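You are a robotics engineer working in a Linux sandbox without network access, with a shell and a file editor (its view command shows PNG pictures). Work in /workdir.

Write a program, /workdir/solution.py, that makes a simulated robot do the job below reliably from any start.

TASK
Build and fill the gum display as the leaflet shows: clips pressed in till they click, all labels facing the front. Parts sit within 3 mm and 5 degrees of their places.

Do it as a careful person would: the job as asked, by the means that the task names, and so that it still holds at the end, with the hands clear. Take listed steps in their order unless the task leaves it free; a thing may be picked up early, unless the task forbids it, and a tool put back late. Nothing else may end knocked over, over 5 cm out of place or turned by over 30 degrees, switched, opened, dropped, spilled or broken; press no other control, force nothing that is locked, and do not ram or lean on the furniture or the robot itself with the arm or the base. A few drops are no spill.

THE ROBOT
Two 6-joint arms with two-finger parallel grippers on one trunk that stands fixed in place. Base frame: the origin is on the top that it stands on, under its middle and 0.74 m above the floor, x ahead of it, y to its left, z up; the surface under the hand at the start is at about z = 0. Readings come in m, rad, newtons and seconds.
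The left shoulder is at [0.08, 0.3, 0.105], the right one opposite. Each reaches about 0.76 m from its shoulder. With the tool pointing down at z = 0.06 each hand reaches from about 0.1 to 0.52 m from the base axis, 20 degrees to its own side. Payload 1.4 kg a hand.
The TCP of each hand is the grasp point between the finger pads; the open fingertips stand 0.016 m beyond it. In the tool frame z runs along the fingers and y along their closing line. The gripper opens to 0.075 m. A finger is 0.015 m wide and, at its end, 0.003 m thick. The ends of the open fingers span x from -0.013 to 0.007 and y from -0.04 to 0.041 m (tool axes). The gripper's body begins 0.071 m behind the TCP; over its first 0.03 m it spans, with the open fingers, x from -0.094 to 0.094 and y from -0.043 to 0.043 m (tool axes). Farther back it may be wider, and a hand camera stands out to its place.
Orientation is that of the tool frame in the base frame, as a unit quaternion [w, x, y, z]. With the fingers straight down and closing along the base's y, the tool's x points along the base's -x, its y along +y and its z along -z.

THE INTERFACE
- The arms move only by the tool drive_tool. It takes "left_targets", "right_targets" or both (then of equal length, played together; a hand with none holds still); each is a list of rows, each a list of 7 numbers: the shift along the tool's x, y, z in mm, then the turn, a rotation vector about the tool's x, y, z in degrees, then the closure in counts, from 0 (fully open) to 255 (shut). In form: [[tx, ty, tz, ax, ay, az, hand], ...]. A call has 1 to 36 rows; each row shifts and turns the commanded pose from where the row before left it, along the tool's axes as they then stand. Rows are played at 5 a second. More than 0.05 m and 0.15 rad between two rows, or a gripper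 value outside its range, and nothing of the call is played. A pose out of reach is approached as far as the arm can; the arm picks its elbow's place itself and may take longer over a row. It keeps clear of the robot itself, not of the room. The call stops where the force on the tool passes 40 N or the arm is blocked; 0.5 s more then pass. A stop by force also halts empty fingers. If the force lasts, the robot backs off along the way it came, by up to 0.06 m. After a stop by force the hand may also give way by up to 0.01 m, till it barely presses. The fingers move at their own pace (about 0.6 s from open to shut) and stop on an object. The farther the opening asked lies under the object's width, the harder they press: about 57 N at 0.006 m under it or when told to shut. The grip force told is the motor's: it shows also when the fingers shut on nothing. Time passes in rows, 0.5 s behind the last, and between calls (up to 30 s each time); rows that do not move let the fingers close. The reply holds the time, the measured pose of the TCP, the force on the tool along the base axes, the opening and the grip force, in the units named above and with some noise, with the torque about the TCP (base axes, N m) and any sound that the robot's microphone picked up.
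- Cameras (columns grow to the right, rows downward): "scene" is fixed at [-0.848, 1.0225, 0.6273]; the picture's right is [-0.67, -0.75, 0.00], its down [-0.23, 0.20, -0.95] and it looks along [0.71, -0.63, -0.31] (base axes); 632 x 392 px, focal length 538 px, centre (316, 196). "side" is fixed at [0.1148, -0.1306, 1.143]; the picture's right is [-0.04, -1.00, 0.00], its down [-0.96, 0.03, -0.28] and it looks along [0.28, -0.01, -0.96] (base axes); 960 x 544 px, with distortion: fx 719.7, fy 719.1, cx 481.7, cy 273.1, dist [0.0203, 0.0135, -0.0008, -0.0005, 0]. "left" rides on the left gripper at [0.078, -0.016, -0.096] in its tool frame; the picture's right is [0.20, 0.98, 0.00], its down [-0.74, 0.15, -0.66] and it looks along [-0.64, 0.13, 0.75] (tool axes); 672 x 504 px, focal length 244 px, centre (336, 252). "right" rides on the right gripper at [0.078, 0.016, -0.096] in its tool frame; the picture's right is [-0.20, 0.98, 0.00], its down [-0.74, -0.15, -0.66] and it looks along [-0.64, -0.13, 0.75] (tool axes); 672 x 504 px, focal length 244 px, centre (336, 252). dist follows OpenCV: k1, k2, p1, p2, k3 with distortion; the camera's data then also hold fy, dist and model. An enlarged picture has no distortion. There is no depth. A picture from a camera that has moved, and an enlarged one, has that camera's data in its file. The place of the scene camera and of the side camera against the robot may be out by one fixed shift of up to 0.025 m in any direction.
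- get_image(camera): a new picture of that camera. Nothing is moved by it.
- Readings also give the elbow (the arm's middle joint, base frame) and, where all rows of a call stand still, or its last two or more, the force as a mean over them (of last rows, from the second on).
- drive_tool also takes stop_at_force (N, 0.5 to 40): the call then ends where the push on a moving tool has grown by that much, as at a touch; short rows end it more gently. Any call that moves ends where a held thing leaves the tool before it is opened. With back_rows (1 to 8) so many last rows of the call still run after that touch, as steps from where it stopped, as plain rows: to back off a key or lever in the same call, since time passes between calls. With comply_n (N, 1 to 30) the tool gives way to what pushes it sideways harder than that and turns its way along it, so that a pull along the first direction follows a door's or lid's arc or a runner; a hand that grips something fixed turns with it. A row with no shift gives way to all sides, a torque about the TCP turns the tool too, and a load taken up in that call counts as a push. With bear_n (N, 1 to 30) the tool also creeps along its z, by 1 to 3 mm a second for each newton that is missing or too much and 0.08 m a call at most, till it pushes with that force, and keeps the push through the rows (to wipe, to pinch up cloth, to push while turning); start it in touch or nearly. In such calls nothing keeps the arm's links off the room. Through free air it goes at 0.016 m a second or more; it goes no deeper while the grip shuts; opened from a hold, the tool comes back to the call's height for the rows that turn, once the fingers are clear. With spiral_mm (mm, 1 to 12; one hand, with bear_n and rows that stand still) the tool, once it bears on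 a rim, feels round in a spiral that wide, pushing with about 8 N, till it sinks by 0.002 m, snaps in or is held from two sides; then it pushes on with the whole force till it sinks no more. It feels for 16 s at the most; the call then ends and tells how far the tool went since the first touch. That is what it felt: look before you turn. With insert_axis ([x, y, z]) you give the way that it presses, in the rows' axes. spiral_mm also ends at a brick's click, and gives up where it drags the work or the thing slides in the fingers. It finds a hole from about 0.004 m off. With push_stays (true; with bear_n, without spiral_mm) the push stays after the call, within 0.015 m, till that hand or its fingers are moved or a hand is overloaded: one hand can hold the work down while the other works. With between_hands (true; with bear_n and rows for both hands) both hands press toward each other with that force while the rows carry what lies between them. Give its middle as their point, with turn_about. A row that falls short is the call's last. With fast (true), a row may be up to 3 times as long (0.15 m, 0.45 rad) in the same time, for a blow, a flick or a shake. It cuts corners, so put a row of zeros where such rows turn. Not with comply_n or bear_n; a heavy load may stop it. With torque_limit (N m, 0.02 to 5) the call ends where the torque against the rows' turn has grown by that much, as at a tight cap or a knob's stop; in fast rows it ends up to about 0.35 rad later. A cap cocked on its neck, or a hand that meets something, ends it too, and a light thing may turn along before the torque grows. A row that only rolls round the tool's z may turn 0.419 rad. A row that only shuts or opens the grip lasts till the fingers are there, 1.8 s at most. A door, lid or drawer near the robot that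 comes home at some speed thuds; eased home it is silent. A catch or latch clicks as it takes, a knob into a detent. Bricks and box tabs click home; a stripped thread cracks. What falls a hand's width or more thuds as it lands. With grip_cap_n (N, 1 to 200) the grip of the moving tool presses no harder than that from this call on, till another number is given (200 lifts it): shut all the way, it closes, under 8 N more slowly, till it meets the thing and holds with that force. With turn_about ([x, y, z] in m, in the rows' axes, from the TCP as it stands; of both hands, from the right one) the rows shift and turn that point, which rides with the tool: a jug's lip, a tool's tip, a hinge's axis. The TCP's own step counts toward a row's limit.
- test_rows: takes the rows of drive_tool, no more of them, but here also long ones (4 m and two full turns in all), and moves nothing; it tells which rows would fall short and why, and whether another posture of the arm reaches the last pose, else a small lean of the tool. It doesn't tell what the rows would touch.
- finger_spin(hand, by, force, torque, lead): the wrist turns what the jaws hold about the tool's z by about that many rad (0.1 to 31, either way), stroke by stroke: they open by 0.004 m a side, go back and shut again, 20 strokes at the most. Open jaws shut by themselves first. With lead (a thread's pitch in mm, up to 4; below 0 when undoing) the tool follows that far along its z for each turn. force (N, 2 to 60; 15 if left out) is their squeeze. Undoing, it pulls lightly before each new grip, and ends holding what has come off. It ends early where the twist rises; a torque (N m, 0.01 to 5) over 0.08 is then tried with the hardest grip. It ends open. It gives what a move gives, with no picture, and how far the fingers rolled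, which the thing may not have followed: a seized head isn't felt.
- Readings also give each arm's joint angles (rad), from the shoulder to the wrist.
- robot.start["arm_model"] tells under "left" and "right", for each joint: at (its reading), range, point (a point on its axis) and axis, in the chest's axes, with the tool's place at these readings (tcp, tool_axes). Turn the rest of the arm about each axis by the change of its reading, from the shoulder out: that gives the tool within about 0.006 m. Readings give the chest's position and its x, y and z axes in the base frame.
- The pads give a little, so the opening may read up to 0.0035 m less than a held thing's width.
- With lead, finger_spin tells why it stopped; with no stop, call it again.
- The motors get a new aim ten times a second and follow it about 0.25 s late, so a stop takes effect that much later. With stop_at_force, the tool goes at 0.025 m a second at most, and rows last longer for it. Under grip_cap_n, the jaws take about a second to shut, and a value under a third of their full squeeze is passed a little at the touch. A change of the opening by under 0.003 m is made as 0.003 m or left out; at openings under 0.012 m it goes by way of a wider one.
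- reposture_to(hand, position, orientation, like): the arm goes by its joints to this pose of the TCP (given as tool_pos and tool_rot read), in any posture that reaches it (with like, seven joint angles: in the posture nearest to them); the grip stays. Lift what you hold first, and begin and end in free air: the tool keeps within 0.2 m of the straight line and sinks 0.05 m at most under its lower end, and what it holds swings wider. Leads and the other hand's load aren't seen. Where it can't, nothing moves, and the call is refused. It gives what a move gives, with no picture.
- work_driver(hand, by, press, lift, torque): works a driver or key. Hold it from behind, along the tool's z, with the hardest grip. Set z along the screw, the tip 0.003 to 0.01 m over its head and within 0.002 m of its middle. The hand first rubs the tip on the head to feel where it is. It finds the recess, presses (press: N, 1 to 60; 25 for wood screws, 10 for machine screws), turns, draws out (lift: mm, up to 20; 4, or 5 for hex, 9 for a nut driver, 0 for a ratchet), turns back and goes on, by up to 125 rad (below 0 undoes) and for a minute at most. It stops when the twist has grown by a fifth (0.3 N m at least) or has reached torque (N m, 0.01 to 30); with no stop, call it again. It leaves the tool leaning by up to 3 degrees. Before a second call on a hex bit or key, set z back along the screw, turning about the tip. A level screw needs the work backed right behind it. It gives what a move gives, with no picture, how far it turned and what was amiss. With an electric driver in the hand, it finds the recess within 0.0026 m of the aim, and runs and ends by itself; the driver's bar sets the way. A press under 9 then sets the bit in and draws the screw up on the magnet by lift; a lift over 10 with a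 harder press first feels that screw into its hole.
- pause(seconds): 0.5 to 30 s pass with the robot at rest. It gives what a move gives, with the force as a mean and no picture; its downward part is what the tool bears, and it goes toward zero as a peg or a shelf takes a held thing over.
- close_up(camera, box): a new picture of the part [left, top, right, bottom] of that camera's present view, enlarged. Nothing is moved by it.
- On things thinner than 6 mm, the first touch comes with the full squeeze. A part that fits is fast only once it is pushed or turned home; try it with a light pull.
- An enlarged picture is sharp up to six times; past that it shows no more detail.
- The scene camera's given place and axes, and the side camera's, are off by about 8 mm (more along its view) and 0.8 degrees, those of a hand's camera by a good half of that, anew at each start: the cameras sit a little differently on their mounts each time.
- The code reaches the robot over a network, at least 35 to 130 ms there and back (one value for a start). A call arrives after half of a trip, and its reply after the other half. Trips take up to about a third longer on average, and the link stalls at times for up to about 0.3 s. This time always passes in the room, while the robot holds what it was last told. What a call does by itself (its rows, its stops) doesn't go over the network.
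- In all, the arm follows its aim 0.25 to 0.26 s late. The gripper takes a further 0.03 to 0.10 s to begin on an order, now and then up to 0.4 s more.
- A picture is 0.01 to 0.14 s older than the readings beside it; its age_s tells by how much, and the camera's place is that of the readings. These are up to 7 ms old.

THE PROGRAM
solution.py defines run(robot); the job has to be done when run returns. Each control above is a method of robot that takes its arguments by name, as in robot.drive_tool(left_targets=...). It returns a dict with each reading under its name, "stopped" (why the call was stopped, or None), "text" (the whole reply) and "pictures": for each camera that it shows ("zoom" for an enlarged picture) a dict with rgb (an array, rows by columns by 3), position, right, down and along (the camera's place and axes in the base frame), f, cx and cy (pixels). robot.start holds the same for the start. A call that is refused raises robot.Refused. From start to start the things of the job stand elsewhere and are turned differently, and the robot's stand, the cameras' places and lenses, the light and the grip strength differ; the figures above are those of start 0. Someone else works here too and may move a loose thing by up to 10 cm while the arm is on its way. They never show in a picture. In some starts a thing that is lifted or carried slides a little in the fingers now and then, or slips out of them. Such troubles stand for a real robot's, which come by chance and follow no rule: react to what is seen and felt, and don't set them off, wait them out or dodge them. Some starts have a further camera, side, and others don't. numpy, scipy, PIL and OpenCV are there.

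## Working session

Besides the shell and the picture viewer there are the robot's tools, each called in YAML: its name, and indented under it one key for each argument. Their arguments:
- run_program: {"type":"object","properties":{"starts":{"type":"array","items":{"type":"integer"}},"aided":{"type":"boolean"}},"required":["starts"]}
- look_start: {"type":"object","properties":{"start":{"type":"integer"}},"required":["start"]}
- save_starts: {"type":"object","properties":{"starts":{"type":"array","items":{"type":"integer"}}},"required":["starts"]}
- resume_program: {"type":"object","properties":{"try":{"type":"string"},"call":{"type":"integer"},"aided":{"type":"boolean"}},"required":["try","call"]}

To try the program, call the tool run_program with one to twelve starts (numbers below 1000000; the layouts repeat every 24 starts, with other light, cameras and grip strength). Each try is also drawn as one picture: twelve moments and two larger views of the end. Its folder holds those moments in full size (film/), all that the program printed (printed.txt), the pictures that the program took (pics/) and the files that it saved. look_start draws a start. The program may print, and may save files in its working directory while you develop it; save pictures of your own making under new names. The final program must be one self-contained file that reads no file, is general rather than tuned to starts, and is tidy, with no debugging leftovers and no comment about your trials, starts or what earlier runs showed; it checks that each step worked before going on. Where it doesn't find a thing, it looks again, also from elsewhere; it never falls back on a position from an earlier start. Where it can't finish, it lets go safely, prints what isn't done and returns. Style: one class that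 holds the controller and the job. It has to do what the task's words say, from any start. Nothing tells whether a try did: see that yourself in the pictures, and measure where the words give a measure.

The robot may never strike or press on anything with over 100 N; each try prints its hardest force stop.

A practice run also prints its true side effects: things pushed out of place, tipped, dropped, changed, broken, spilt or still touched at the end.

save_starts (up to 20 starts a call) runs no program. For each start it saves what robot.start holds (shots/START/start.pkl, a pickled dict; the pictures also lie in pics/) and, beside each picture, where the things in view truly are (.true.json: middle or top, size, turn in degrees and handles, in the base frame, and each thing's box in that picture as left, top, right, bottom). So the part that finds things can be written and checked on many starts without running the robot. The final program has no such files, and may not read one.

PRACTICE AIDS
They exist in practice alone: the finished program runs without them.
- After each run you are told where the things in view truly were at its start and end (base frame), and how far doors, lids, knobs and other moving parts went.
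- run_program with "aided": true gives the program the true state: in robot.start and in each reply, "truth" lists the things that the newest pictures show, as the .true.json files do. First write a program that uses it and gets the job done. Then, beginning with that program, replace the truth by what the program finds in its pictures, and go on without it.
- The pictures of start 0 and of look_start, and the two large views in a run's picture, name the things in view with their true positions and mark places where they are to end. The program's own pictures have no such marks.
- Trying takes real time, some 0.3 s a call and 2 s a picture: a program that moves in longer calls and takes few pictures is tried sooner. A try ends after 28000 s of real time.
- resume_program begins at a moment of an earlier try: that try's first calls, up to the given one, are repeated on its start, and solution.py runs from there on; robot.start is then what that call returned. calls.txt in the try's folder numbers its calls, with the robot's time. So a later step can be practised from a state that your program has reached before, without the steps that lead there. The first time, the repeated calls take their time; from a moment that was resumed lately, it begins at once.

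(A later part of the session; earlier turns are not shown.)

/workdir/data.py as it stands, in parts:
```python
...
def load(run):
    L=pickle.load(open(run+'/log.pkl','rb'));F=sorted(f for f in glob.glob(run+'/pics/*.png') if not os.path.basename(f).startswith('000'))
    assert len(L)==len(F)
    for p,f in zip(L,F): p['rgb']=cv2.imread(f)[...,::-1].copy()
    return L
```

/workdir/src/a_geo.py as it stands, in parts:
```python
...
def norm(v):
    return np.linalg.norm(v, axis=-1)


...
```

run_program:
  starts: [48,49,50,51,52,53,54,55,56,57,58,59]
  aided: false

```text
start 48: the program ran to its end; ended at 1620 s after 1044 calls; force stops 0; side effects: none; picture: runs/031_start48/film.png
truly, at the start (base frame, m): display base middle [0.434, -0.169, 0.019], turned -76.0 degrees; mint gum pot middle [0.428, -0.362, 0.038], turned -100.0 degrees; mint gum pot middle [0.33, -0.359, 0.038], turned 28.0 degrees; strawberry gum pot middle [0.18, -0.268, 0.038], turned -176.0 degrees; strawberry gum pot middle [0.64, -0.39, 0.038], turned 76.0 degrees; lemon gum pot middle [0.516, -0.637, 0.038], turned -28.0 degrees; lemon gum pot middle [0.493, -0.428, 0.038], turned -91.0 degrees; header sign middle [0.428, -0.541, 0.089], turned -173.0 degrees; lane divider middle [0.381, -0.003, 0.02], turned -83.0 degrees; lane divider middle [0.293, 0.087, 0.02], turned -83.0 degrees; lane divider middle [0.254, 0.359, 0.005], turned 113.0 degrees; lane divider middle [0.471, 0.106, 0.005], turned -139.0 degrees; front rail middle [0.409, 0.254, 0.013], turned 18.0 degrees; pusher middle [0.153, -0.065, 0.012], turned -103.0 degrees; mint price ticket middle [0.419, -0.467, 0.004], turned -167.0 degrees; pusher middle [0.232, 0.023, 0.012], turned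 86.0 degrees
truly, at the end (base frame, m): display base middle [0.434, -0.169, 0.019], turned -76.0 degrees; mint gum pot middle [0.388, -0.113, 0.052], turned -75.0 degrees; mint gum pot middle [0.436, -0.1, 0.052], turned 104.0 degrees; strawberry gum pot middle [0.404, -0.176, 0.052], turned 105.0 degrees; strawberry gum pot middle [0.454, -0.163, 0.052], turned 104.0 degrees; lemon gum pot middle [0.421, -0.24, 0.052], turned -76.0 degrees; lemon gum pot middle [0.47, -0.228, 0.052], turned -76.0 degrees; header sign middle [0.523, -0.146, 0.101], turned -76.0 degrees; lane divider middle [0.419, -0.07, 0.029], turned -76.0 degrees; lane divider middle [0.435, -0.134, 0.029], turned -76.0 degrees; lane divider middle [0.468, -0.262, 0.029], turned 104.0 degrees; lane divider middle [0.452, -0.198, 0.029], turned 104.0 degrees; front rail middle [0.374, -0.184, 0.022], turned 104.0 degrees; pusher middle [0.491, -0.154, 0.038], turned -75.0 degrees; mint price ticket middle [0.33, -0.127, 0.025], turned -76.0 degrees; pusher middle [0.508, -0.218, 0.038], turned -76.0 degrees
The display is built and filled.

start 49: the simulator could not run this start; take another

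start 50: the simulator could not run this start; take another

start 51: the program ran to its end; ended at 2116 s after 1332 calls; force stops 0; side effects: none; picture: runs/031_start51/film.png
truly, at the start (base frame, m): display base middle [0.41, -0.138, 0.019], turned -100.0 degrees; mint gum pot middle [0.404, -0.408, 0.038], turned 83.0 degrees; mint gum pot middle [0.312, -0.443, 0.038], turned -135.0 degrees; strawberry gum pot middle [0.14, -0.416, 0.038], turned -144.0 degrees; strawberry gum pot middle [0.495, -0.454, 0.038], turned 49.0 degrees; lemon gum pot middle [0.154, -0.6, 0.038], turned -68.0 degrees; lemon gum pot middle [0.037, -0.487, 0.038], turned 0.0 degrees; header sign middle [0.285, -0.539, 0.089], turned 172.0 degrees; lane divider middle [0.163, -0.074, 0.005], turned 108.0 degrees; lane divider middle [0.36, 0.38, 0.005], turned -79.0 degrees; lane divider middle [0.288, 0.305, 0.005], turned -97.0 degrees; lane divider middle [0.275, 0.195, 0.005], turned -176.0 degrees; front rail middle [0.44, 0.2, 0.005], turned 83.0 degrees; pusher middle [0.431, 0.039, 0.012], turned 123.0 degrees; mint price ticket middle [0.392, -0.629, 0.004], turned 36.0 degrees; pusher middle [0.25, 0.046, 0.012], turned -39.0 degrees
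truly, at the end (base frame, m): display base middle [0.41, -0.138, 0.019], turned -100.0 degrees; mint gum pot middle [0.441, -0.077, 0.052], turned 80.0 degrees; mint gum pot middle [0.392, -0.068, 0.052], turned -101.0 degrees; strawberry gum pot middle [0.38, -0.133, 0.052], turned 80.0 degrees; strawberry gum pot middle [0.43, -0.142, 0.052], turned 80.0 degrees; lemon gum pot middle [0.37, -0.197, 0.052], turned -100.0 degrees; lemon gum pot middle [0.417, -0.206, 0.052], turned 80.0 degrees; header sign middle [0.501, -0.153, 0.101], turned -100.0 degrees; lane divider middle [0.426, -0.107, 0.029], turned 80.0 degrees; lane divider middle [0.403, -0.237, 0.029], turned 80.0 degrees; lane divider middle [0.415, -0.172, 0.029], turned 80.0 degrees; lane divider middle [0.437, -0.042, 0.029], turned 80.0 degrees; front rail middle [0.349, -0.127, 0.022], turned 80.0 degrees; pusher middle [0.457, -0.213, 0.038], turned -99.0 degrees; mint price ticket middle [0.333, -0.057, 0.025], turned -100.0 degrees; pusher middle [0.48, -0.083, 0.038], turned -100.0 degrees
The display is built and filled.

start 52: the program ran to its end; ended at 2005 s after 1269 calls; force stops 0; side effects: none; picture: runs/031_start52/film.png
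truly, at the start (base frame, m): display base middle [0.303, 0.258, 0.019], turned -6.0 degrees; mint gum pot middle [0.299, 0.07, 0.038], turned -122.0 degrees; mint gum pot middle [0.286, -0.28, 0.038], turned -122.0 degrees; strawberry gum pot middle [0.388, 0.022, 0.038], turned -12.0 degrees; strawberry gum pot middle [0.5, 0.123, 0.038], turned -86.0 degrees; lemon gum pot middle [0.447, -0.057, 0.038], turned 155.0 degrees; lemon gum pot middle [0.529, -0.122, 0.038], turned 52.0 degrees; header sign middle [0.328, -0.2, 0.089], turned 173.0 degrees; lane divider middle [0.516, 0.304, 0.005], turned -153.0 degrees; lane divider middle [0.356, 0.456, 0.005], turned -36.0 degrees; lane divider middle [0.221, 0.464, 0.005], turned 143.0 degrees; lane divider middle [0.342, 0.565, 0.005], turned -89.0 degrees; front rail middle [0.502, 0.696, 0.005], turned -2.0 degrees; pusher middle [0.615, 0.423, 0.012], turned 102.0 degrees; mint price ticket middle [0.132, -0.16, 0.004], turned -94.0 degrees; pusher middle [0.477, 0.522, 0.012], turned 124.0 degrees
truly, at the end (base frame, m): display base middle [0.303, 0.258, 0.019], turned -6.0 degrees; mint gum pot middle [0.239, 0.286, 0.052], turned 173.0 degrees; mint gum pot middle [0.233, 0.236, 0.052], turned -7.0 degrees; strawberry gum pot middle [0.305, 0.279, 0.052], turned -7.0 degrees; strawberry gum pot middle [0.298, 0.227, 0.052], turned -5.0 degrees; lemon gum pot middle [0.371, 0.269, 0.052], turned 174.0 degrees; lemon gum pot middle [0.366, 0.221, 0.052], turned 173.0 degrees; header sign middle [0.313, 0.349, 0.101], turned -6.0 degrees; lane divider middle [0.271, 0.271, 0.029], turned -6.0 degrees; lane divider middle [0.402, 0.257, 0.029], turned -6.0 degrees; lane divider middle [0.337, 0.264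, 0.029], turned -7.0 degrees; lane divider middle [0.205, 0.279, 0.029], turned 174.0 degrees; front rail middle [0.296, 0.196, 0.022], turned 174.0 degrees; pusher middle [0.375, 0.309, 0.038], turned -6.0 degrees; mint price ticket middle [0.227, 0.176, 0.025], turned -6.0 degrees; pusher middle [0.244, 0.324, 0.038], turned -6.0 degrees
The display is built and filled.

start 53: the program ran to its end; ended at 1575 s after 1036 calls; force stops 0; side effects: none; picture: runs/031_start53/film.png
truly, at the start (base frame, m): display base middle [0.364, -0.213, 0.019], turned 2.0 degrees; mint gum pot middle [0.325, -0.485, 0.038], turned 125.0 degrees; mint gum pot middle [0.198, -0.288, 0.038], turned 167.0 degrees; strawberry gum pot middle [0.278, -0.398, 0.038], turned -164.0 degrees; strawberry gum pot middle [0.206, -0.678, 0.038], turned -51.0 degrees; lemon gum pot middle [0.169, -0.49, 0.038], turned -167.0 degrees; lemon gum pot middle [0.48, -0.376, 0.038], turned -90.0 degrees; header sign middle [0.357, -0.633, 0.089], turned -179.0 degrees; lane divider middle [0.449, 0.303, 0.005], turned -90.0 degrees; lane divider middle [0.159, -0.193, 0.005], turned -50.0 degrees; lane divider middle [0.486, 0.13, 0.005], turned 3.0 degrees; lane divider middle [0.232, -0.016, 0.005], turned -6.0 degrees; front rail middle [0.273, 0.188, 0.013], turned -1.0 degrees; pusher middle [0.135, -0.092, 0.012], turned -13.0 degrees; mint price ticket middle [0.201, -0.417, 0.004], turned -78.0 degrees; pusher middle [0.414, -0.029, 0.012], turned -98.0 degrees
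truly, at the end (base frame, m): display base middle [0.364, -0.213, 0.019], turned 2.0 degrees; mint gum pot middle [0.298, -0.196, 0.052], turned -178.0 degrees; mint gum pot middle [0.298, -0.245, 0.052], turned -179.0 degrees; strawberry gum pot middle [0.363, -0.193, 0.052], turned 2.0 degrees; strawberry gum pot middle [0.365, -0.242, 0.052], turned 1.0 degrees; lemon gum pot middle [0.429, -0.19, 0.052], turned 3.0 degrees; lemon gum pot middle [0.43, -0.24, 0.052], turned 2.0 degrees; header sign middle [0.36, -0.121, 0.101], turned 2.0 degrees; lane divider middle [0.265, -0.206, 0.029], turned -178.0 degrees; lane divider middle [0.463, -0.199, 0.029], turned -178.0 degrees; lane divider middle [0.397, -0.201, 0.029], turned -178.0 degrees; lane divider middle [0.331, -0.204, 0.029], turned -178.0 degrees; front rail middle [0.366, -0.274, 0.022], turned -178.0 degrees; pusher middle [0.296, -0.156, 0.038], turned 2.0 degrees; mint price ticket middle [0.301, -0.305, 0.025], turned 2.0 degrees; pusher middle [0.428, -0.151, 0.038], turned 2.0 degrees
The display is built and filled.

start 54: the program ran to its end; ended at 1786 s after 1150 calls; force stops 0; side effects: none; picture: runs/031_start54/film.png
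truly, at the start (base frame, m): display base middle [0.408, -0.232, 0.019], turned -87.0 degrees; mint gum pot middle [0.293, -0.602, 0.038], turned 76.0 degrees; mint gum pot middle [0.324, -0.45, 0.038], turned 35.0 degrees; strawberry gum pot middle [0.324, -0.744, 0.038], turned 4.0 degrees; strawberry gum pot middle [0.196, -0.547, 0.038], turned 128.0 degrees; lemon gum pot middle [0.442, -0.451, 0.038], turned -89.0 degrees; lemon gum pot middle [0.537, -0.714, 0.038], turned 90.0 degrees; header sign middle [0.39, -0.667, 0.089], turned -174.0 degrees; lane divider middle [0.222, -0.327, 0.005], turned 128.0 degrees; lane divider middle [0.382, 0.203, 0.005], turned 96.0 degrees; lane divider middle [0.221, -0.195, 0.005], turned -155.0 degrees; lane divider middle [0.366, 0.019, 0.005], turned -84.0 degrees; front rail middle [0.11, 0.029, 0.005], turned -66.0 degrees; pusher middle [0.502, 0.063, 0.012], turned 173.0 degrees; mint price ticket middle [0.233, -0.434, 0.004], turned 101.0 degrees; pusher middle [0.379, -0.037, 0.012], turned 108.0 degrees
truly, at the end (base frame, m): display base middle [0.408, -0.232, 0.019], turned -87.0 degrees; mint gum pot middle [0.374, -0.167, 0.052], turned 94.0 degrees; mint gum pot middle [0.423, -0.165, 0.052], turned 92.0 degrees; strawberry gum pot middle [0.378, -0.234, 0.052], turned 93.0 degrees; strawberry gum pot middle [0.427, -0.231, 0.052], turned 93.0 degrees; lemon gum pot middle [0.431, -0.296, 0.052], turned -86.0 degrees; lemon gum pot middle [0.38, -0.299, 0.052], turned 93.0 degrees; header sign middle [0.499, -0.227, 0.101], turned -87.0 degrees; lane divider middle [0.423, -0.33, 0.029], turned 93.0 degrees; lane divider middle [0.416, -0.198, 0.029], turned 93.0 degrees; lane divider middle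 [0.412, -0.133, 0.029], turned 93.0 degrees; lane divider middle [0.419, -0.264, 0.029], turned 93.0 degrees; front rail middle [0.346, -0.235, 0.022], turned 93.0 degrees; pusher middle [0.47, -0.295, 0.038], turned -87.0 degrees; mint price ticket middle [0.314, -0.171, 0.025], turned -87.0 degrees; pusher middle [0.466, -0.229, 0.038], turned -87.0 degrees
The display is built and filled.

start 55: the program ran to its end; ended at 1894 s after 1238 calls; force stops 0; side effects: none; picture: runs/031_start55/film.png
truly, at the start (base frame, m): display base middle [0.402, -0.284, 0.019], turned -88.0 degrees; mint gum pot middle [0.27, -0.609, 0.038], turned -130.0 degrees; mint gum pot middle [0.302, -0.48, 0.038], turned 106.0 degrees; strawberry gum pot middle [0.463, -0.741, 0.038], turned 4.0 degrees; strawberry gum pot middle [0.438, -0.509, 0.038], turned -173.0 degrees; lemon gum pot middle [0.239, -0.407, 0.038], turned 114.0 degrees; lemon gum pot middle [0.098, -0.551, 0.038], turned -97.0 degrees; header sign middle [0.394, -0.657, 0.089], turned -177.0 degrees; lane divider middle [0.326, -0.046, 0.005], turned -18.0 degrees; lane divider middle [0.117, -0.029, 0.005], turned -147.0 degrees; lane divider middle [0.147, -0.258, 0.005], turned -169.0 degrees; lane divider middle [0.384, 0.071, 0.005], turned -92.0 degrees; front rail middle [0.422, 0.171, 0.005], turned -4.0 degrees; pusher middle [0.481, -0.04, 0.012], turned -71.0 degrees; mint price ticket middle [0.369, -0.556, 0.004], turned -106.0 degrees; pusher middle [0.127, 0.079, 0.012], turned 73.0 degrees
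truly, at the end (base frame, m): display base middle [0.402, -0.284, 0.019], turned -88.0 degrees; mint gum pot middle [0.37, -0.217, 0.052], turned -88.0 degrees; mint gum pot middle [0.42, -0.218, 0.052], turned 92.0 degrees; strawberry gum pot middle [0.371, -0.286, 0.052], turned 91.0 degrees; strawberry gum pot middle [0.422, -0.283, 0.052], turned -88.0 degrees; lemon gum pot middle [0.374, -0.35, 0.052], turned 92.0 degrees; lemon gum pot middle [0.425, -0.349, 0.052], turned -88.0 degrees; header sign middle [0.494, -0.281, 0.101], turned -88.0 degrees; lane divider middle [0.413, -0.316, 0.029], turned 92.0 degrees; lane divider middle [0.411, -0.25, 0.029], turned 92.0 degrees; lane divider middle [0.415, -0.382, 0.029], turned 92.0 degrees; lane divider middle [0.409, -0.184, 0.029], turned 92.0 degrees; front rail middle [0.34, -0.285, 0.022], turned -88.0 degrees; pusher middle [0.463, -0.348, 0.038], turned -89.0 degrees; mint price ticket middle [0.31, -0.22, 0.025], turned -88.0 degrees; pusher middle [0.461, -0.282, 0.038], turned -88.0 degrees
The display is built and filled.

start 56: the program ran to its end; ended at 1589 s after 999 calls; force stops 0; side effects: none; picture: runs/031_start56/film.png
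truly, at the start (base frame, m): display base middle [0.439, -0.235, 0.019], turned -76.0 degrees; mint gum pot middle [0.597, -0.404, 0.038], turned 146.0 degrees; mint gum pot middle [0.18, -0.329, 0.038], turned 44.0 degrees; strawberry gum pot middle [0.275, -0.306, 0.038], turned 125.0 degrees; strawberry gum pot middle [0.382, -0.426, 0.038], turned 114.0 degrees; lemon gum pot middle [0.478, -0.517, 0.038], turned 157.0 degrees; lemon gum pot middle [0.401, -0.532, 0.038], turned -49.0 degrees; header sign middle [0.48, -0.609, 0.089], turned -167.0 degrees; lane divider middle [0.321, 0.303, 0.005], turned 34.0 degrees; lane divider middle [0.164, -0.085, 0.005], turned -154.0 degrees; lane divider middle [0.355, 0.061, 0.005], turned 148.0 degrees; lane divider middle [0.154, -0.221, 0.005], turned 35.0 degrees; front rail middle [0.316, 0.165, 0.005], turned 11.0 degrees; pusher middle [0.414, -0.066, 0.012], turned -9.0 degrees; mint price ticket middle [0.404, -0.732, 0.004], turned 78.0 degrees; pusher middle [0.249, 0.034, 0.012], turned 137.0 degrees
truly, at the end (base frame, m): display base middle [0.439, -0.235, 0.019], turned -76.0 degrees; mint gum pot middle [0.442, -0.166, 0.052], turned 105.0 degrees; mint gum pot middle [0.392, -0.178, 0.052], turned 105.0 degrees; strawberry gum pot middle [0.411, -0.243, 0.052], turned 104.0 degrees; strawberry gum pot middle [0.458, -0.23, 0.052], turned 105.0 degrees; lemon gum pot middle [0.426, -0.307, 0.052], turned -76.0 degrees; lemon gum pot middle [0.475, -0.293, 0.052], turned -75.0 degrees; header sign middle [0.528, -0.211, 0.101], turned -76.0 degrees; lane divider middle [0.457, -0.264, 0.029], turned 104.0 degrees; lane divider middle [0.441, -0.2, 0.029], turned 104.0 degrees; lane divider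 middle [0.424, -0.136, 0.029], turned 104.0 degrees; lane divider middle [0.474, -0.328, 0.029], turned 104.0 degrees; front rail middle [0.379, -0.25, 0.022], turned -76.0 degrees; pusher middle [0.513, -0.284, 0.038], turned -76.0 degrees; mint price ticket middle [0.336, -0.193, 0.025], turned -76.0 degrees; pusher middle [0.48, -0.156, 0.038], turned -76.0 degrees
The display is built and filled.

start 57: the program ran to its end; ended at 1668 s after 1075 calls; force stops 0; side effects: none; picture: runs/031_start57/film.png
truly, at the start (base frame, m): display base middle [0.271, -0.227, 0.019], turned -9.0 degrees; mint gum pot middle [0.217, -0.714, 0.038], turned -25.0 degrees; mint gum pot middle [0.134, -0.404, 0.038], turned -118.0 degrees; strawberry gum pot middle [0.26, -0.417, 0.038], turned -2.0 degrees; strawberry gum pot middle [0.362, -0.448, 0.038], turned 99.0 degrees; lemon gum pot middle [0.321, -0.725, 0.038], turned 163.0 degrees; lemon gum pot middle [0.04, -0.511, 0.038], turned 63.0 degrees; header sign middle [0.293, -0.627, 0.089], turned 178.0 degrees; lane divider middle [0.449, -0.209, 0.005], turned 176.0 degrees; lane divider middle [0.384, -0.001, 0.005], turned -113.0 degrees; lane divider middle [0.185, 0.04, 0.005], turned 65.0 degrees; lane divider middle [0.39, 0.301, 0.005], turned 119.0 degrees; front rail middle [0.275, 0.153, 0.005], turned 171.0 degrees; pusher middle [0.076, -0.137, 0.012], turned 20.0 degrees; mint price ticket middle [0.443, -0.363, 0.004], turned 54.0 degrees; pusher middle [0.454, -0.084, 0.012], turned -69.0 degrees
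truly, at the end (base frame, m): display base middle [0.271, -0.227, 0.019], turned -10.0 degrees; mint gum pot middle [0.201, -0.247, 0.052], turned 170.0 degrees; mint gum pot middle [0.209, -0.197, 0.052], turned -10.0 degrees; strawberry gum pot middle [0.274, -0.208, 0.052], turned -9.0 degrees; strawberry gum pot middle [0.266, -0.257, 0.052], turned -11.0 degrees; lemon gum pot middle [0.331, -0.269, 0.052], turned -10.0 degrees; lemon gum pot middle [0.34, -0.218, 0.052], turned 171.0 degrees; header sign middle [0.286, -0.136, 0.101], turned -10.0 degrees; lane divider middle [0.37, -0.234, 0.029], turned 171.0 degrees; lane divider middle [0.305, -0.223, 0.029], turned 171.0 degrees; lane divider middle [0.175, -0.201, 0.029], turned 171.0 degrees; lane divider middle [0.24, -0.212, 0.029], turned 170.0 degrees; front rail middle [0.261, -0.288, 0.022], turned -9.0 degrees; pusher middle [0.216, -0.158, 0.038], turned -9.0 degrees; mint price ticket middle [0.191, -0.305, 0.025], turned -10.0 degrees; pusher middle [0.281, -0.169, 0.038], turned -10.0 degrees
The display is built and filled.

start 58: the program ran to its end; ended at 1795 s after 1176 calls; force stops 0; side effects: none; picture: runs/031_start58/film.png
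truly, at the start (base frame, m): display base middle [0.328, -0.134, 0.019], turned 5.0 degrees; mint gum pot middle [0.442, -0.316, 0.038], turned 3.0 degrees; mint gum pot middle [0.354, -0.3, 0.038], turned -27.0 degrees; strawberry gum pot middle [0.156, -0.296, 0.038], turned 162.0 degrees; strawberry gum pot middle [0.52, -0.341, 0.038], turned -57.0 degrees; lemon gum pot middle [0.257, -0.488, 0.038], turned -58.0 degrees; lemon gum pot middle [0.565, -0.556, 0.038], turned 79.0 degrees; header sign middle [0.408, -0.55, 0.089], turned -175.0 degrees; lane divider middle [0.318, 0.046, 0.005], turned 50.0 degrees; lane divider middle [0.508, 0.222, 0.005], turned 73.0 degrees; lane divider middle [0.284, 0.171, 0.02], turned -82.0 degrees; lane divider middle [0.192, 0.065, 0.005], turned 157.0 degrees; front rail middle [0.269, 0.322, 0.005], turned 25.0 degrees; pusher middle [0.487, 0.112, 0.012], turned -152.0 degrees; mint price ticket middle [0.507, -0.42, 0.004], turned -57.0 degrees; pusher middle [0.494, -0.136, 0.012], turned -101.0 degrees
truly, at the end (base frame, m): display base middle [0.328, -0.134, 0.019], turned 5.0 degrees; mint gum pot middle [0.265, -0.169, 0.052], turned 5.0 degrees; mint gum pot middle [0.262, -0.118, 0.052], turned 5.0 degrees; strawberry gum pot middle [0.331, -0.164, 0.052], turned -176.0 degrees; strawberry gum pot middle [0.327, -0.113, 0.052], turned 5.0 degrees; lemon gum pot middle [0.394, -0.108, 0.052], turned 5.0 degrees; lemon gum pot middle [0.396, -0.159, 0.052], turned -176.0 degrees; header sign middle [0.321, -0.041, 0.101], turned 5.0 degrees; lane divider middle [0.36, -0.121, 0.029], turned -175.0 degrees; lane divider middle [0.426, -0.116, 0.029], turned -175.0 degrees; lane divider middle [0.229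, -0.132, 0.029], turned 4.0 degrees; lane divider middle [0.295, -0.126, 0.029], turned -175.0 degrees; front rail middle [0.333, -0.195, 0.022], turned 5.0 degrees; pusher middle [0.324, -0.075, 0.038], turned 4.0 degrees; mint price ticket middle [0.27, -0.229, 0.025], turned 5.0 degrees; pusher middle [0.389, -0.069, 0.038], turned 5.0 degrees
The display is built and filled.

start 59: the simulator could not run this start; take another
```

```bash
cd /workdir; ls runs/031_start48 runs/031_start48/film runs/031_start49; for s in 49 50 59; do echo $s; ls -lt --time-style=full-iso runs/031_start$s/pics | sed -n 2,3p; tail -2 runs/031_start$s/calls.txt; cat runs/031_start$s/printed.txt; done; for s in 48 51 52; do ls -lt --time-style=full-iso runs/031_start$s/pics | sed -n 2p; done; grep -l "truly" -r runs/031_start48 | head; cut -d' ' -f4- runs/031_start48/calls.txt | sort | uniq -c
```

```text
runs/031_start48:
calls.txt
film
film.png
pics
printed.txt
solution.py

runs/031_start48/film:
00_0s.png
01_42s.png
02_91s.png
03_179s.png
04_285s.png
05_394s.png
06_541s.png
07_748s.png
08_971s.png
09_1201s.png
10_1402s.png
11_1620s.png

runs/031_start49:
pics
printed.txt
solution.py
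49
-rw-r--r-- 1 agent agent    198 1970-01-01 00:00:00.000000000 +0000 000_left.json
-rw-r--r-- 1 agent agent 447975 1970-01-01 00:00:00.000000000 +0000 000_left.png
50
-rw-r--r-- 1 agent agent    198 1970-01-01 00:00:00.000000000 +0000 000_left.json
-rw-r--r-- 1 agent agent 365968 1970-01-01 00:00:00.000000000 +0000 000_left.png
59
-rw-r--r-- 1 agent agent    198 1970-01-01 00:00:00.000000000 +0000 000_left.json
-rw-r--r-- 1 agent agent 495794 1970-01-01 00:00:00.000000000 +0000 000_left.png
-rw-r--r-- 1 agent agent    196 1970-01-01 00:00:00.000000000 +0000 000_left.json
-rw-r--r-- 1 agent agent    197 1970-01-01 00:00:00.000000000 +0000 000_left.json
-rw-r--r-- 1 agent agent    195 1970-01-01 00:00:00.000000000 +0000 000_left.json
    337 close_up
    614 drive_tool
     37 get_image
      2 pause
     33 reposture_to
     21 test_rowstail: cannot open 'runs/031_start49/calls.txt' for reading: No such file or directory
tail: cannot open 'runs/031_start50/calls.txt' for reading: No such file or directory
tail: cannot open 'runs/031_start59/calls.txt' for reading: No such file or directory
```

View /workdir/runs/031_start48/film.png

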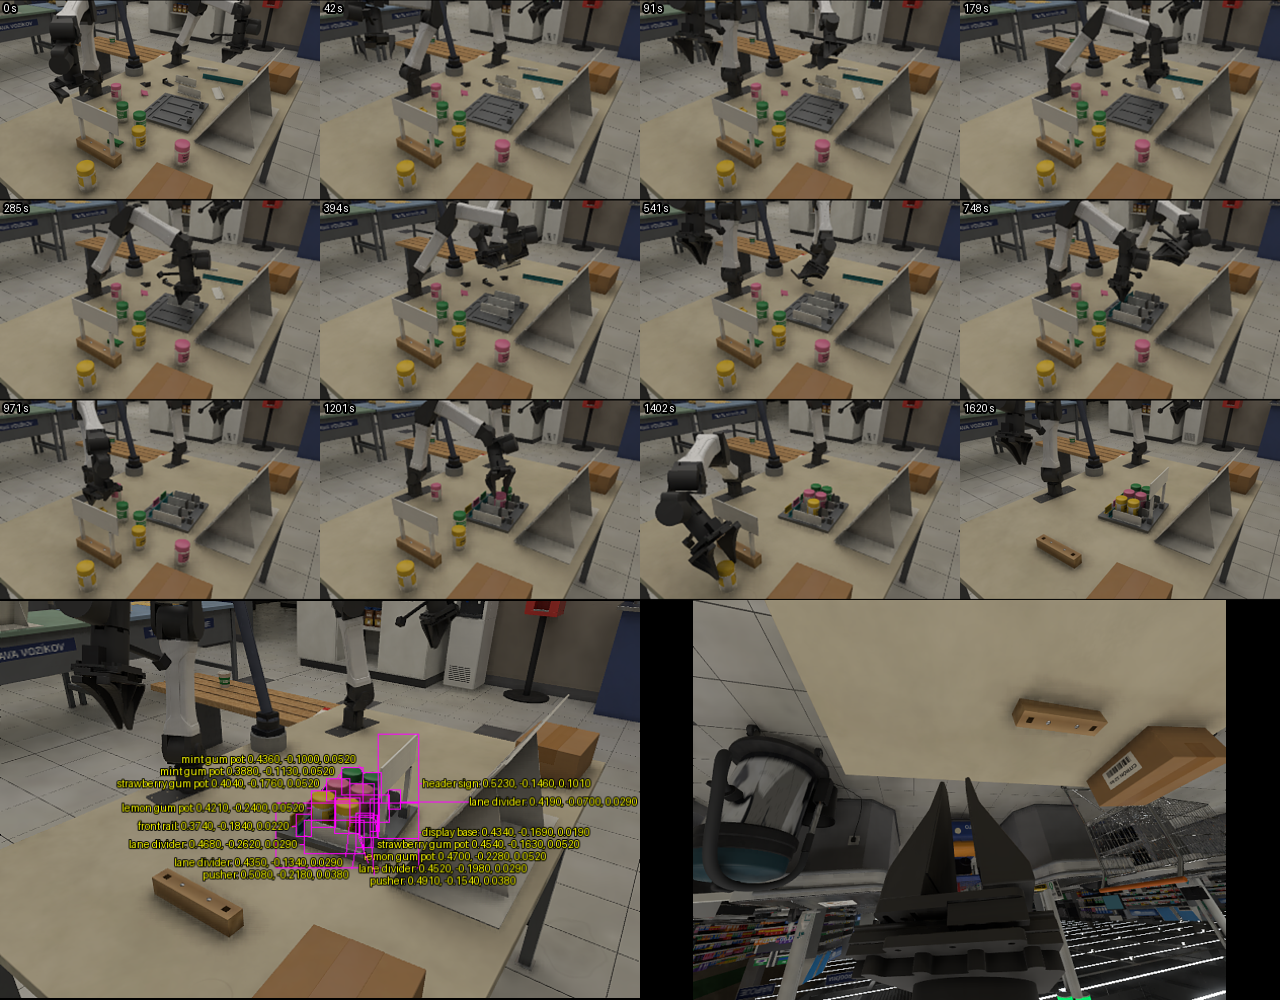

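```bash
cd /workdir && for s in 48 49 50 59; do echo $s $(ls runs/031_start$s/pics/*.png | wc -l) $(stat -c %y runs/031_start$s/pics); done
cat > ends.txt <<'E'
48 b 434 -169 19 -76;m 388 -113 52 -75;m 436 -100 52 104;s 404 -176 52 105;s 454 -163 52 104;l 421 -240 52 -76;l 470 -228 52 -76;h 523 -146 101 -76;d 419 -70 29 -76;d 435 -134 29 -76;d 468 -262 29 104;d 452 -198 29 104;r 374 -184 22 104;p 491 -154 38 -75;t 330 -127 25 -76;p 508 -218 38 -76
51 b 410 -138 19 -100;m 441 -77 52 80;m 392 -68 52 -101;s 380 -133 52 80;s 430 -142 52 80;l 370 -197 52 -100;l 417 -206 52 80;h 501 -153 101 -100;d 426 -107 29 80;d 403 -237 29 80;d 415 -172 29 80;d 437 -42 29 80;r 349 -127 22 80;p 457 -213 38 -99;t 333 -57 25 -100;p 480 -83 38 -100
52 b 303 258 19 -6;m 239 286 52 173;m 233 236 52 -7;s 305 279 52 -7;s 298 227 52 -5;l 371 269 52 174;l 366 221 52 173;h 313 349 101 -6;d 271 271 29 -6;d 402 257 29 -6;d 337 264 29 -7;d 205 279 29 174;r 296 196 22 174;p 375 309 38 -6;t 227 176 25 -6;p 244 324 38 -6
53 b 364 -213 19 2;m 298 -196 52 -178;m 298 -245 52 -179;s 363 -193 52 2;s 365 -242 52 1;l 429 -190 52 3;l 430 -240 52 2;h 360 -121 101 2;d 265 -206 29 -178;d 463 -199 29 -178;d 397 -201 29 -178;d 331 -204 29 -178;r 366 -274 22 -178;p 296 -156 38 2;t 301 -305 25 2;p 428 -151 38 2
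54 b 408 -232 19 -87;m 374 -167 52 94;m 423 -165 52 92;s 378 -234 52 93;s 427 -231 52 93;l 431 -296 52 -86;l 380 -299 52 93;h 499 -227 101 -87;d 423 -330 29 93;d 416 -198 29 93;d 412 -133 29 93;d 419 -264 29 93;r 346 -235 22 93;p 470 -295 38 -87;t 314 -171 25 -87;p 466 -229 38 -87
55 b 402 -284 19 -88;m 370 -217 52 -88;m 420 -218 52 92;s 371 -286 52 91;s 422 -283 52 -88;l 374 -350 52 92;l 425 -349 52 -88;h 494 -281 101 -88;d 413 -316 29 92;d 411 -250 29 92;d 415 -382 29 92;d 409 -184 29 92;r 340 -285 22 -88;p 463 -348 38 -89;t 310 -220 25 -88;p 461 -282 38 -88
56 b 439 -235 19 -76;m 442 -166 52 105;m 392 -178 52 105;s 411 -243 52 104;s 458 -230 52 105;l 426 -307 52 -76;l 475 -293 52 -75;h 528 -211 101 -76;d 457 -264 29 104;d 441 -200 29 104;d 424 -136 29 104;d 474 -328 29 104;r 379 -250 22 -76;p 513 -284 38 -76;t 336 -193 25 -76;p 480 -156 38 -76
57 b 271 -227 19 -10;m 201 -247 52 170;m 209 -197 52 -10;s 274 -208 52 -9;s 266 -257 52 -11;l 331 -269 52 -10;l 340 -218 52 171;h 286 -136 101 -10;d 370 -234 29 171;d 305 -223 29 171;d 175 -201 29 171;d 240 -212 29 170;r 261 -288 22 -9;p 216 -158 38 -9;t 191 -305 25 -10;p 281 -169 38 -10
58 b 328 -134 19 5;m 265 -169 52 5;m 262 -118 52 5;s 331 -164 52 -176;s 327 -113 52 5;l 394 -108 52 5;l 396 -159 52 -176;h 321 -41 101 5;d 360 -121 29 -175;d 426 -116 29 -175;d 229 -132 29 4;d 295 -126 29 -175;r 333 -195 22 5;p 324 -75 38 4;t 270 -229 25 5;p 389 -69 38 5
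E
cat > endck.py <<'E'
import numpy as np
G={'b':[(0,0,19)],'h':[(0,92,101)],'d':[(x,10,29.3) for x in(-99,-33,33,99)],'r':[(0,-62,22.3)],'p':[(x,59,38.3) for x in(-66,0,66)],'t':[(-66,-90,24.8)]}
for k,x in zip('msl',(-66,0,66)): G[k]=[(x,y,51.8) for y in(19.75,-30.75)]
def R(a): a=np.radians(a);return np.array([[np.cos(a),-np.sin(a),0],[np.sin(a),np.cos(a),0],[0,0,1]])
for line in open('ends.txt'):
    s,rest=line.split(' ',1);T=[(x.split()[0],np.array(x.split()[1:],float)) for x in rest.split(';')]
    def offs(a,c): return [min(((v[:3]-c)@R(a)-g for g in G[k]),key=np.linalg.norm) for k,v in T]
    fixed=np.array([k in 'bdrpt' for k,_ in T]);c=T[0][1][:3]*[1,1,0]
    a=min(T[0][1][3]+np.linspace(-.5,.5,21),key=lambda a:np.var(np.array(offs(a,c))[fixed],0).sum())
    c=c+(R(a)@np.array(offs(a,c))[fixed].mean(0)*[1,1,0]).clip(-.5,.5);O=np.array(offs(a,c));n=np.linalg.norm(O,axis=1)
    yaw=np.array([(v[3]-a+90)%(180 if k in 'msldr' else 360)-90 for k,v in T])
    print(s,'clips %.1f'%n[fixed].max(),'sign %.1f'%n[7],'pots',' '.join('%.1f,%.1f'%tuple(o[:2]) for o in O[1:7]),'max %.1f'%n[1:7].max(),'turn %.1f'%abs(yaw).max())
E
python endck.py
```

```text
48 378 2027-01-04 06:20:54.931289613 +0000
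49 22 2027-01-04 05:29:59.057515576 +0000
50 30 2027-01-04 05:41:05.959175405 +0000
59 20 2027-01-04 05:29:34.075525679 +0000
48 clips 0.6 sign 0.3 pots 0.7,0.1 0.1,-0.7 -0.3,-0.1 -0.4,1.1 -0.1,0.5 0.5,0.4 max 1.2 turn 0.6
51 clips 0.6 sign 0.7 pots 0.8,-0.0 0.4,0.7 0.5,0.1 0.8,0.4 -0.7,1.3 0.0,-1.4 max 1.5 turn 1.0
52 clips 0.6 sign 0.3 pots -0.5,1.1 -0.9,1.2 -0.2,1.5 -1.3,-0.4 0.5,-1.0 1.0,1.2 max 1.6 turn 1.5
53 clips 0.7 sign 0.9 pots 0.5,-0.9 -1.2,0.7 -0.4,-0.2 -0.2,1.3 -0.4,0.4 -1.2,0.9 max 1.5 turn 1.1
54 clips 0.6 sign 0.4 pots -0.6,0.8 0.0,-0.7 0.5,1.1 0.1,-0.3 -0.8,0.2 -0.5,-0.4 max 1.2 turn 1.1
55 clips 0.5 sign 0.2 pots -1.4,0.7 1.0,0.1 1.6,-0.3 0.1,0.3 -0.3,0.8 0.1,1.4 max 1.6 turn 0.7
56 clips 0.5 sign 0.8 pots 0.2,-0.0 -0.6,-0.9 1.1,1.3 0.2,-0.5 0.8,-0.2 -0.5,0.3 max 1.7 turn 0.6
57 clips 0.6 sign 0.6 pots 0.3,-0.4 -0.2,-0.3 -0.3,-0.3 0.0,0.5 0.1,-0.4 0.5,0.8 max 1.0 turn 1.4
58 clips 0.7 sign 1.0 pots 0.0,0.7 1.2,1.3 0.2,0.3 0.4,0.9 1.6,0.4 -0.6,-0.0 max 1.8 turn 0.7
```

```bash
cd /workdir && cat > endpic.py <<'E'
import sys,glob,json,os,cv2,numpy as np
E={l.split()[0]:np.array(l.split(';')[0].split()[2:],float) for l in open('ends.txt')}
ims=[]
for d in sys.argv[1:]:
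    s=d.split('start')[-1].strip('/')
    if s not in E: continue
    x,y,_,a=E[s];a=np.radians(a);R=np.array([[np.cos(a),-np.sin(a),0],[np.sin(a),np.cos(a),0],[0,0,1]]);c=np.array([x,y,0])/1e3
    F=sorted(glob.glob(d+'/pics/*.png'),key=lambda f:int(os.path.basename(f).split('_')[0]))[-34:]
    best=None
    P=np.array([[u,v,w] for u in(-.115,.115) for v,w in((-.105,0),(.08,.09))])@R.T+c
    for f in F:
        j=json.load(open(f[:-4]+'.json'));M=np.array([j['right'],j['down'],j['along']]);e=np.array(j['position'])
        q=(P-e)@M.T;u=q[:,:2]/q[:,2:]*j['f']+[j['cx'],j['cy']];out=np.maximum(0,np.maximum(-u,u-[672,504])).sum()
        v=(e-c)@R;sc=-v[1]/np.linalg.norm(v)-out/150
        if best is None or sc>best[0]: best=sc,f
    im=cv2.resize(cv2.imread(best[1]),(448,336),interpolation=cv2.INTER_AREA);im=np.uint8((im*(125/im.mean())).clip(0,255));cv2.putText(im,s,(5,25),0,.9,(0,255,255),2);ims.append(im)
while len(ims)%3: ims.append(0*ims[0])
cv2.imwrite('v/a.jpg',np.vstack([np.hstack(ims[i:i+3]) for i in range(0,len(ims),3)]))
E
python endpic.py runs/031_*
```

```text
(no output)
```

View /workdir/v/a.jpg

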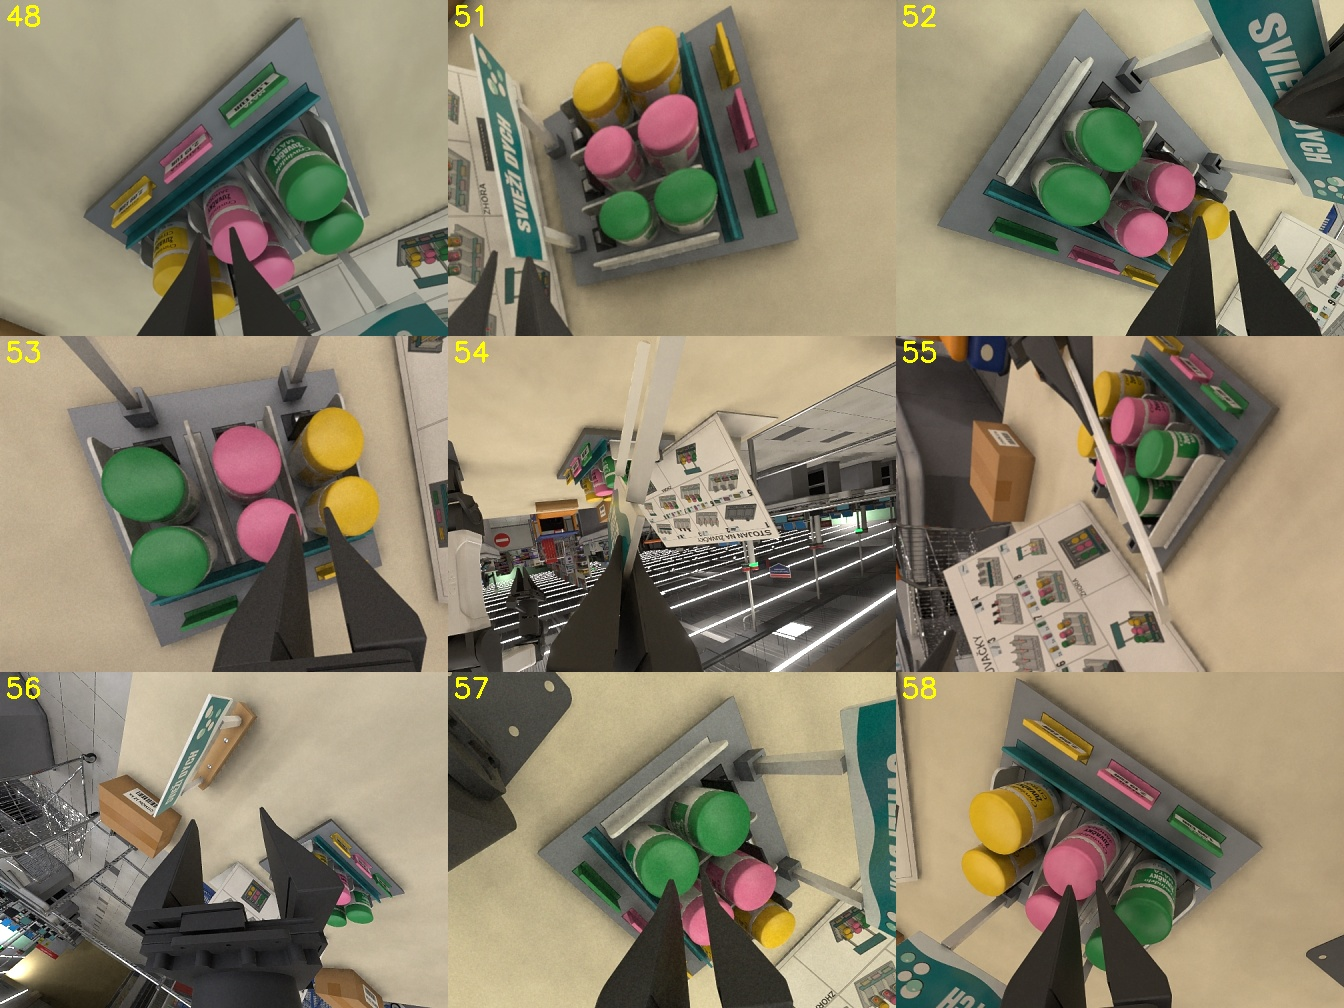

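```bash
cd /workdir && cat > endpic.py <<'E'
import sys,glob,json,os,cv2,numpy as np
E={l.split()[0]:np.array(l.split(';')[0].split()[2:],float) for l in open('ends.txt')}
rows=[];S=130
for d in sys.argv[1:]:
    s=d.split('start')[-1].strip('/')
    if s not in E: continue
    x,y,_,a=E[s];a=np.radians(a);R=np.array([[np.cos(a),-np.sin(a),0],[np.sin(a),np.cos(a),0],[0,0,1]]);c=np.array([x,y,0])/1e3
    F=sorted(glob.glob(d+'/pics/*.png'),key=lambda f:int(os.path.basename(f).split('_')[0]))[-125:];C=[]
    P=np.array([[-.125,-.09,.075],[.125,-.09,.075],[.125,-.09,-.02],[-.125,-.09,-.02]])@R.T+c
    for f in F:
        j=json.load(open(f[:-4]+'.json'));M=np.array([j['right'],j['down'],j['along']]);e=np.array(j['position'])
        q=(P-e)@M.T;u=q[:,:2]/q[:,2:]*j['f']+[j['cx'],j['cy']];v=(e-P.mean(0))@R;k=-v[1]/np.linalg.norm(v)
        if q[:,2].min()<.03 or abs(k)<.25: continue
        H=cv2.getPerspectiveTransform(np.float32(u),np.float32([[0,0],[340,0],[340,S],[0,S]]));im=cv2.warpPerspective(cv2.imread(f),H,(340,S),flags=cv2.INTER_CUBIC)
        ok=(im[35:95,50:290].max(2)>45).mean();C.append((ok**4*abs(k)**.7*min(j['f']/np.linalg.norm(v),1500)*(1.6 if k>0 else 1),k,im))
    C.sort(key=lambda t:-t[0]);ims=[]
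    for _,k,im in (C[0],C[min(3,len(C)-1)]):
        im=np.uint8((im*1.35).clip(0,255));cv2.putText(im,s+(' front' if k>0 else ' back'),(3,16),0,.55,(0,255,255),2);ims.append(im)
    rows.append(np.hstack(ims))
if len(rows)%2: rows.append(0*rows[0])
cv2.imwrite('v/a.jpg',np.vstack([np.hstack(rows[i:i+2]) for i in range(0,len(rows),2)]))
E
python endpic.py runs/031_*
```

```text
(no output)
```

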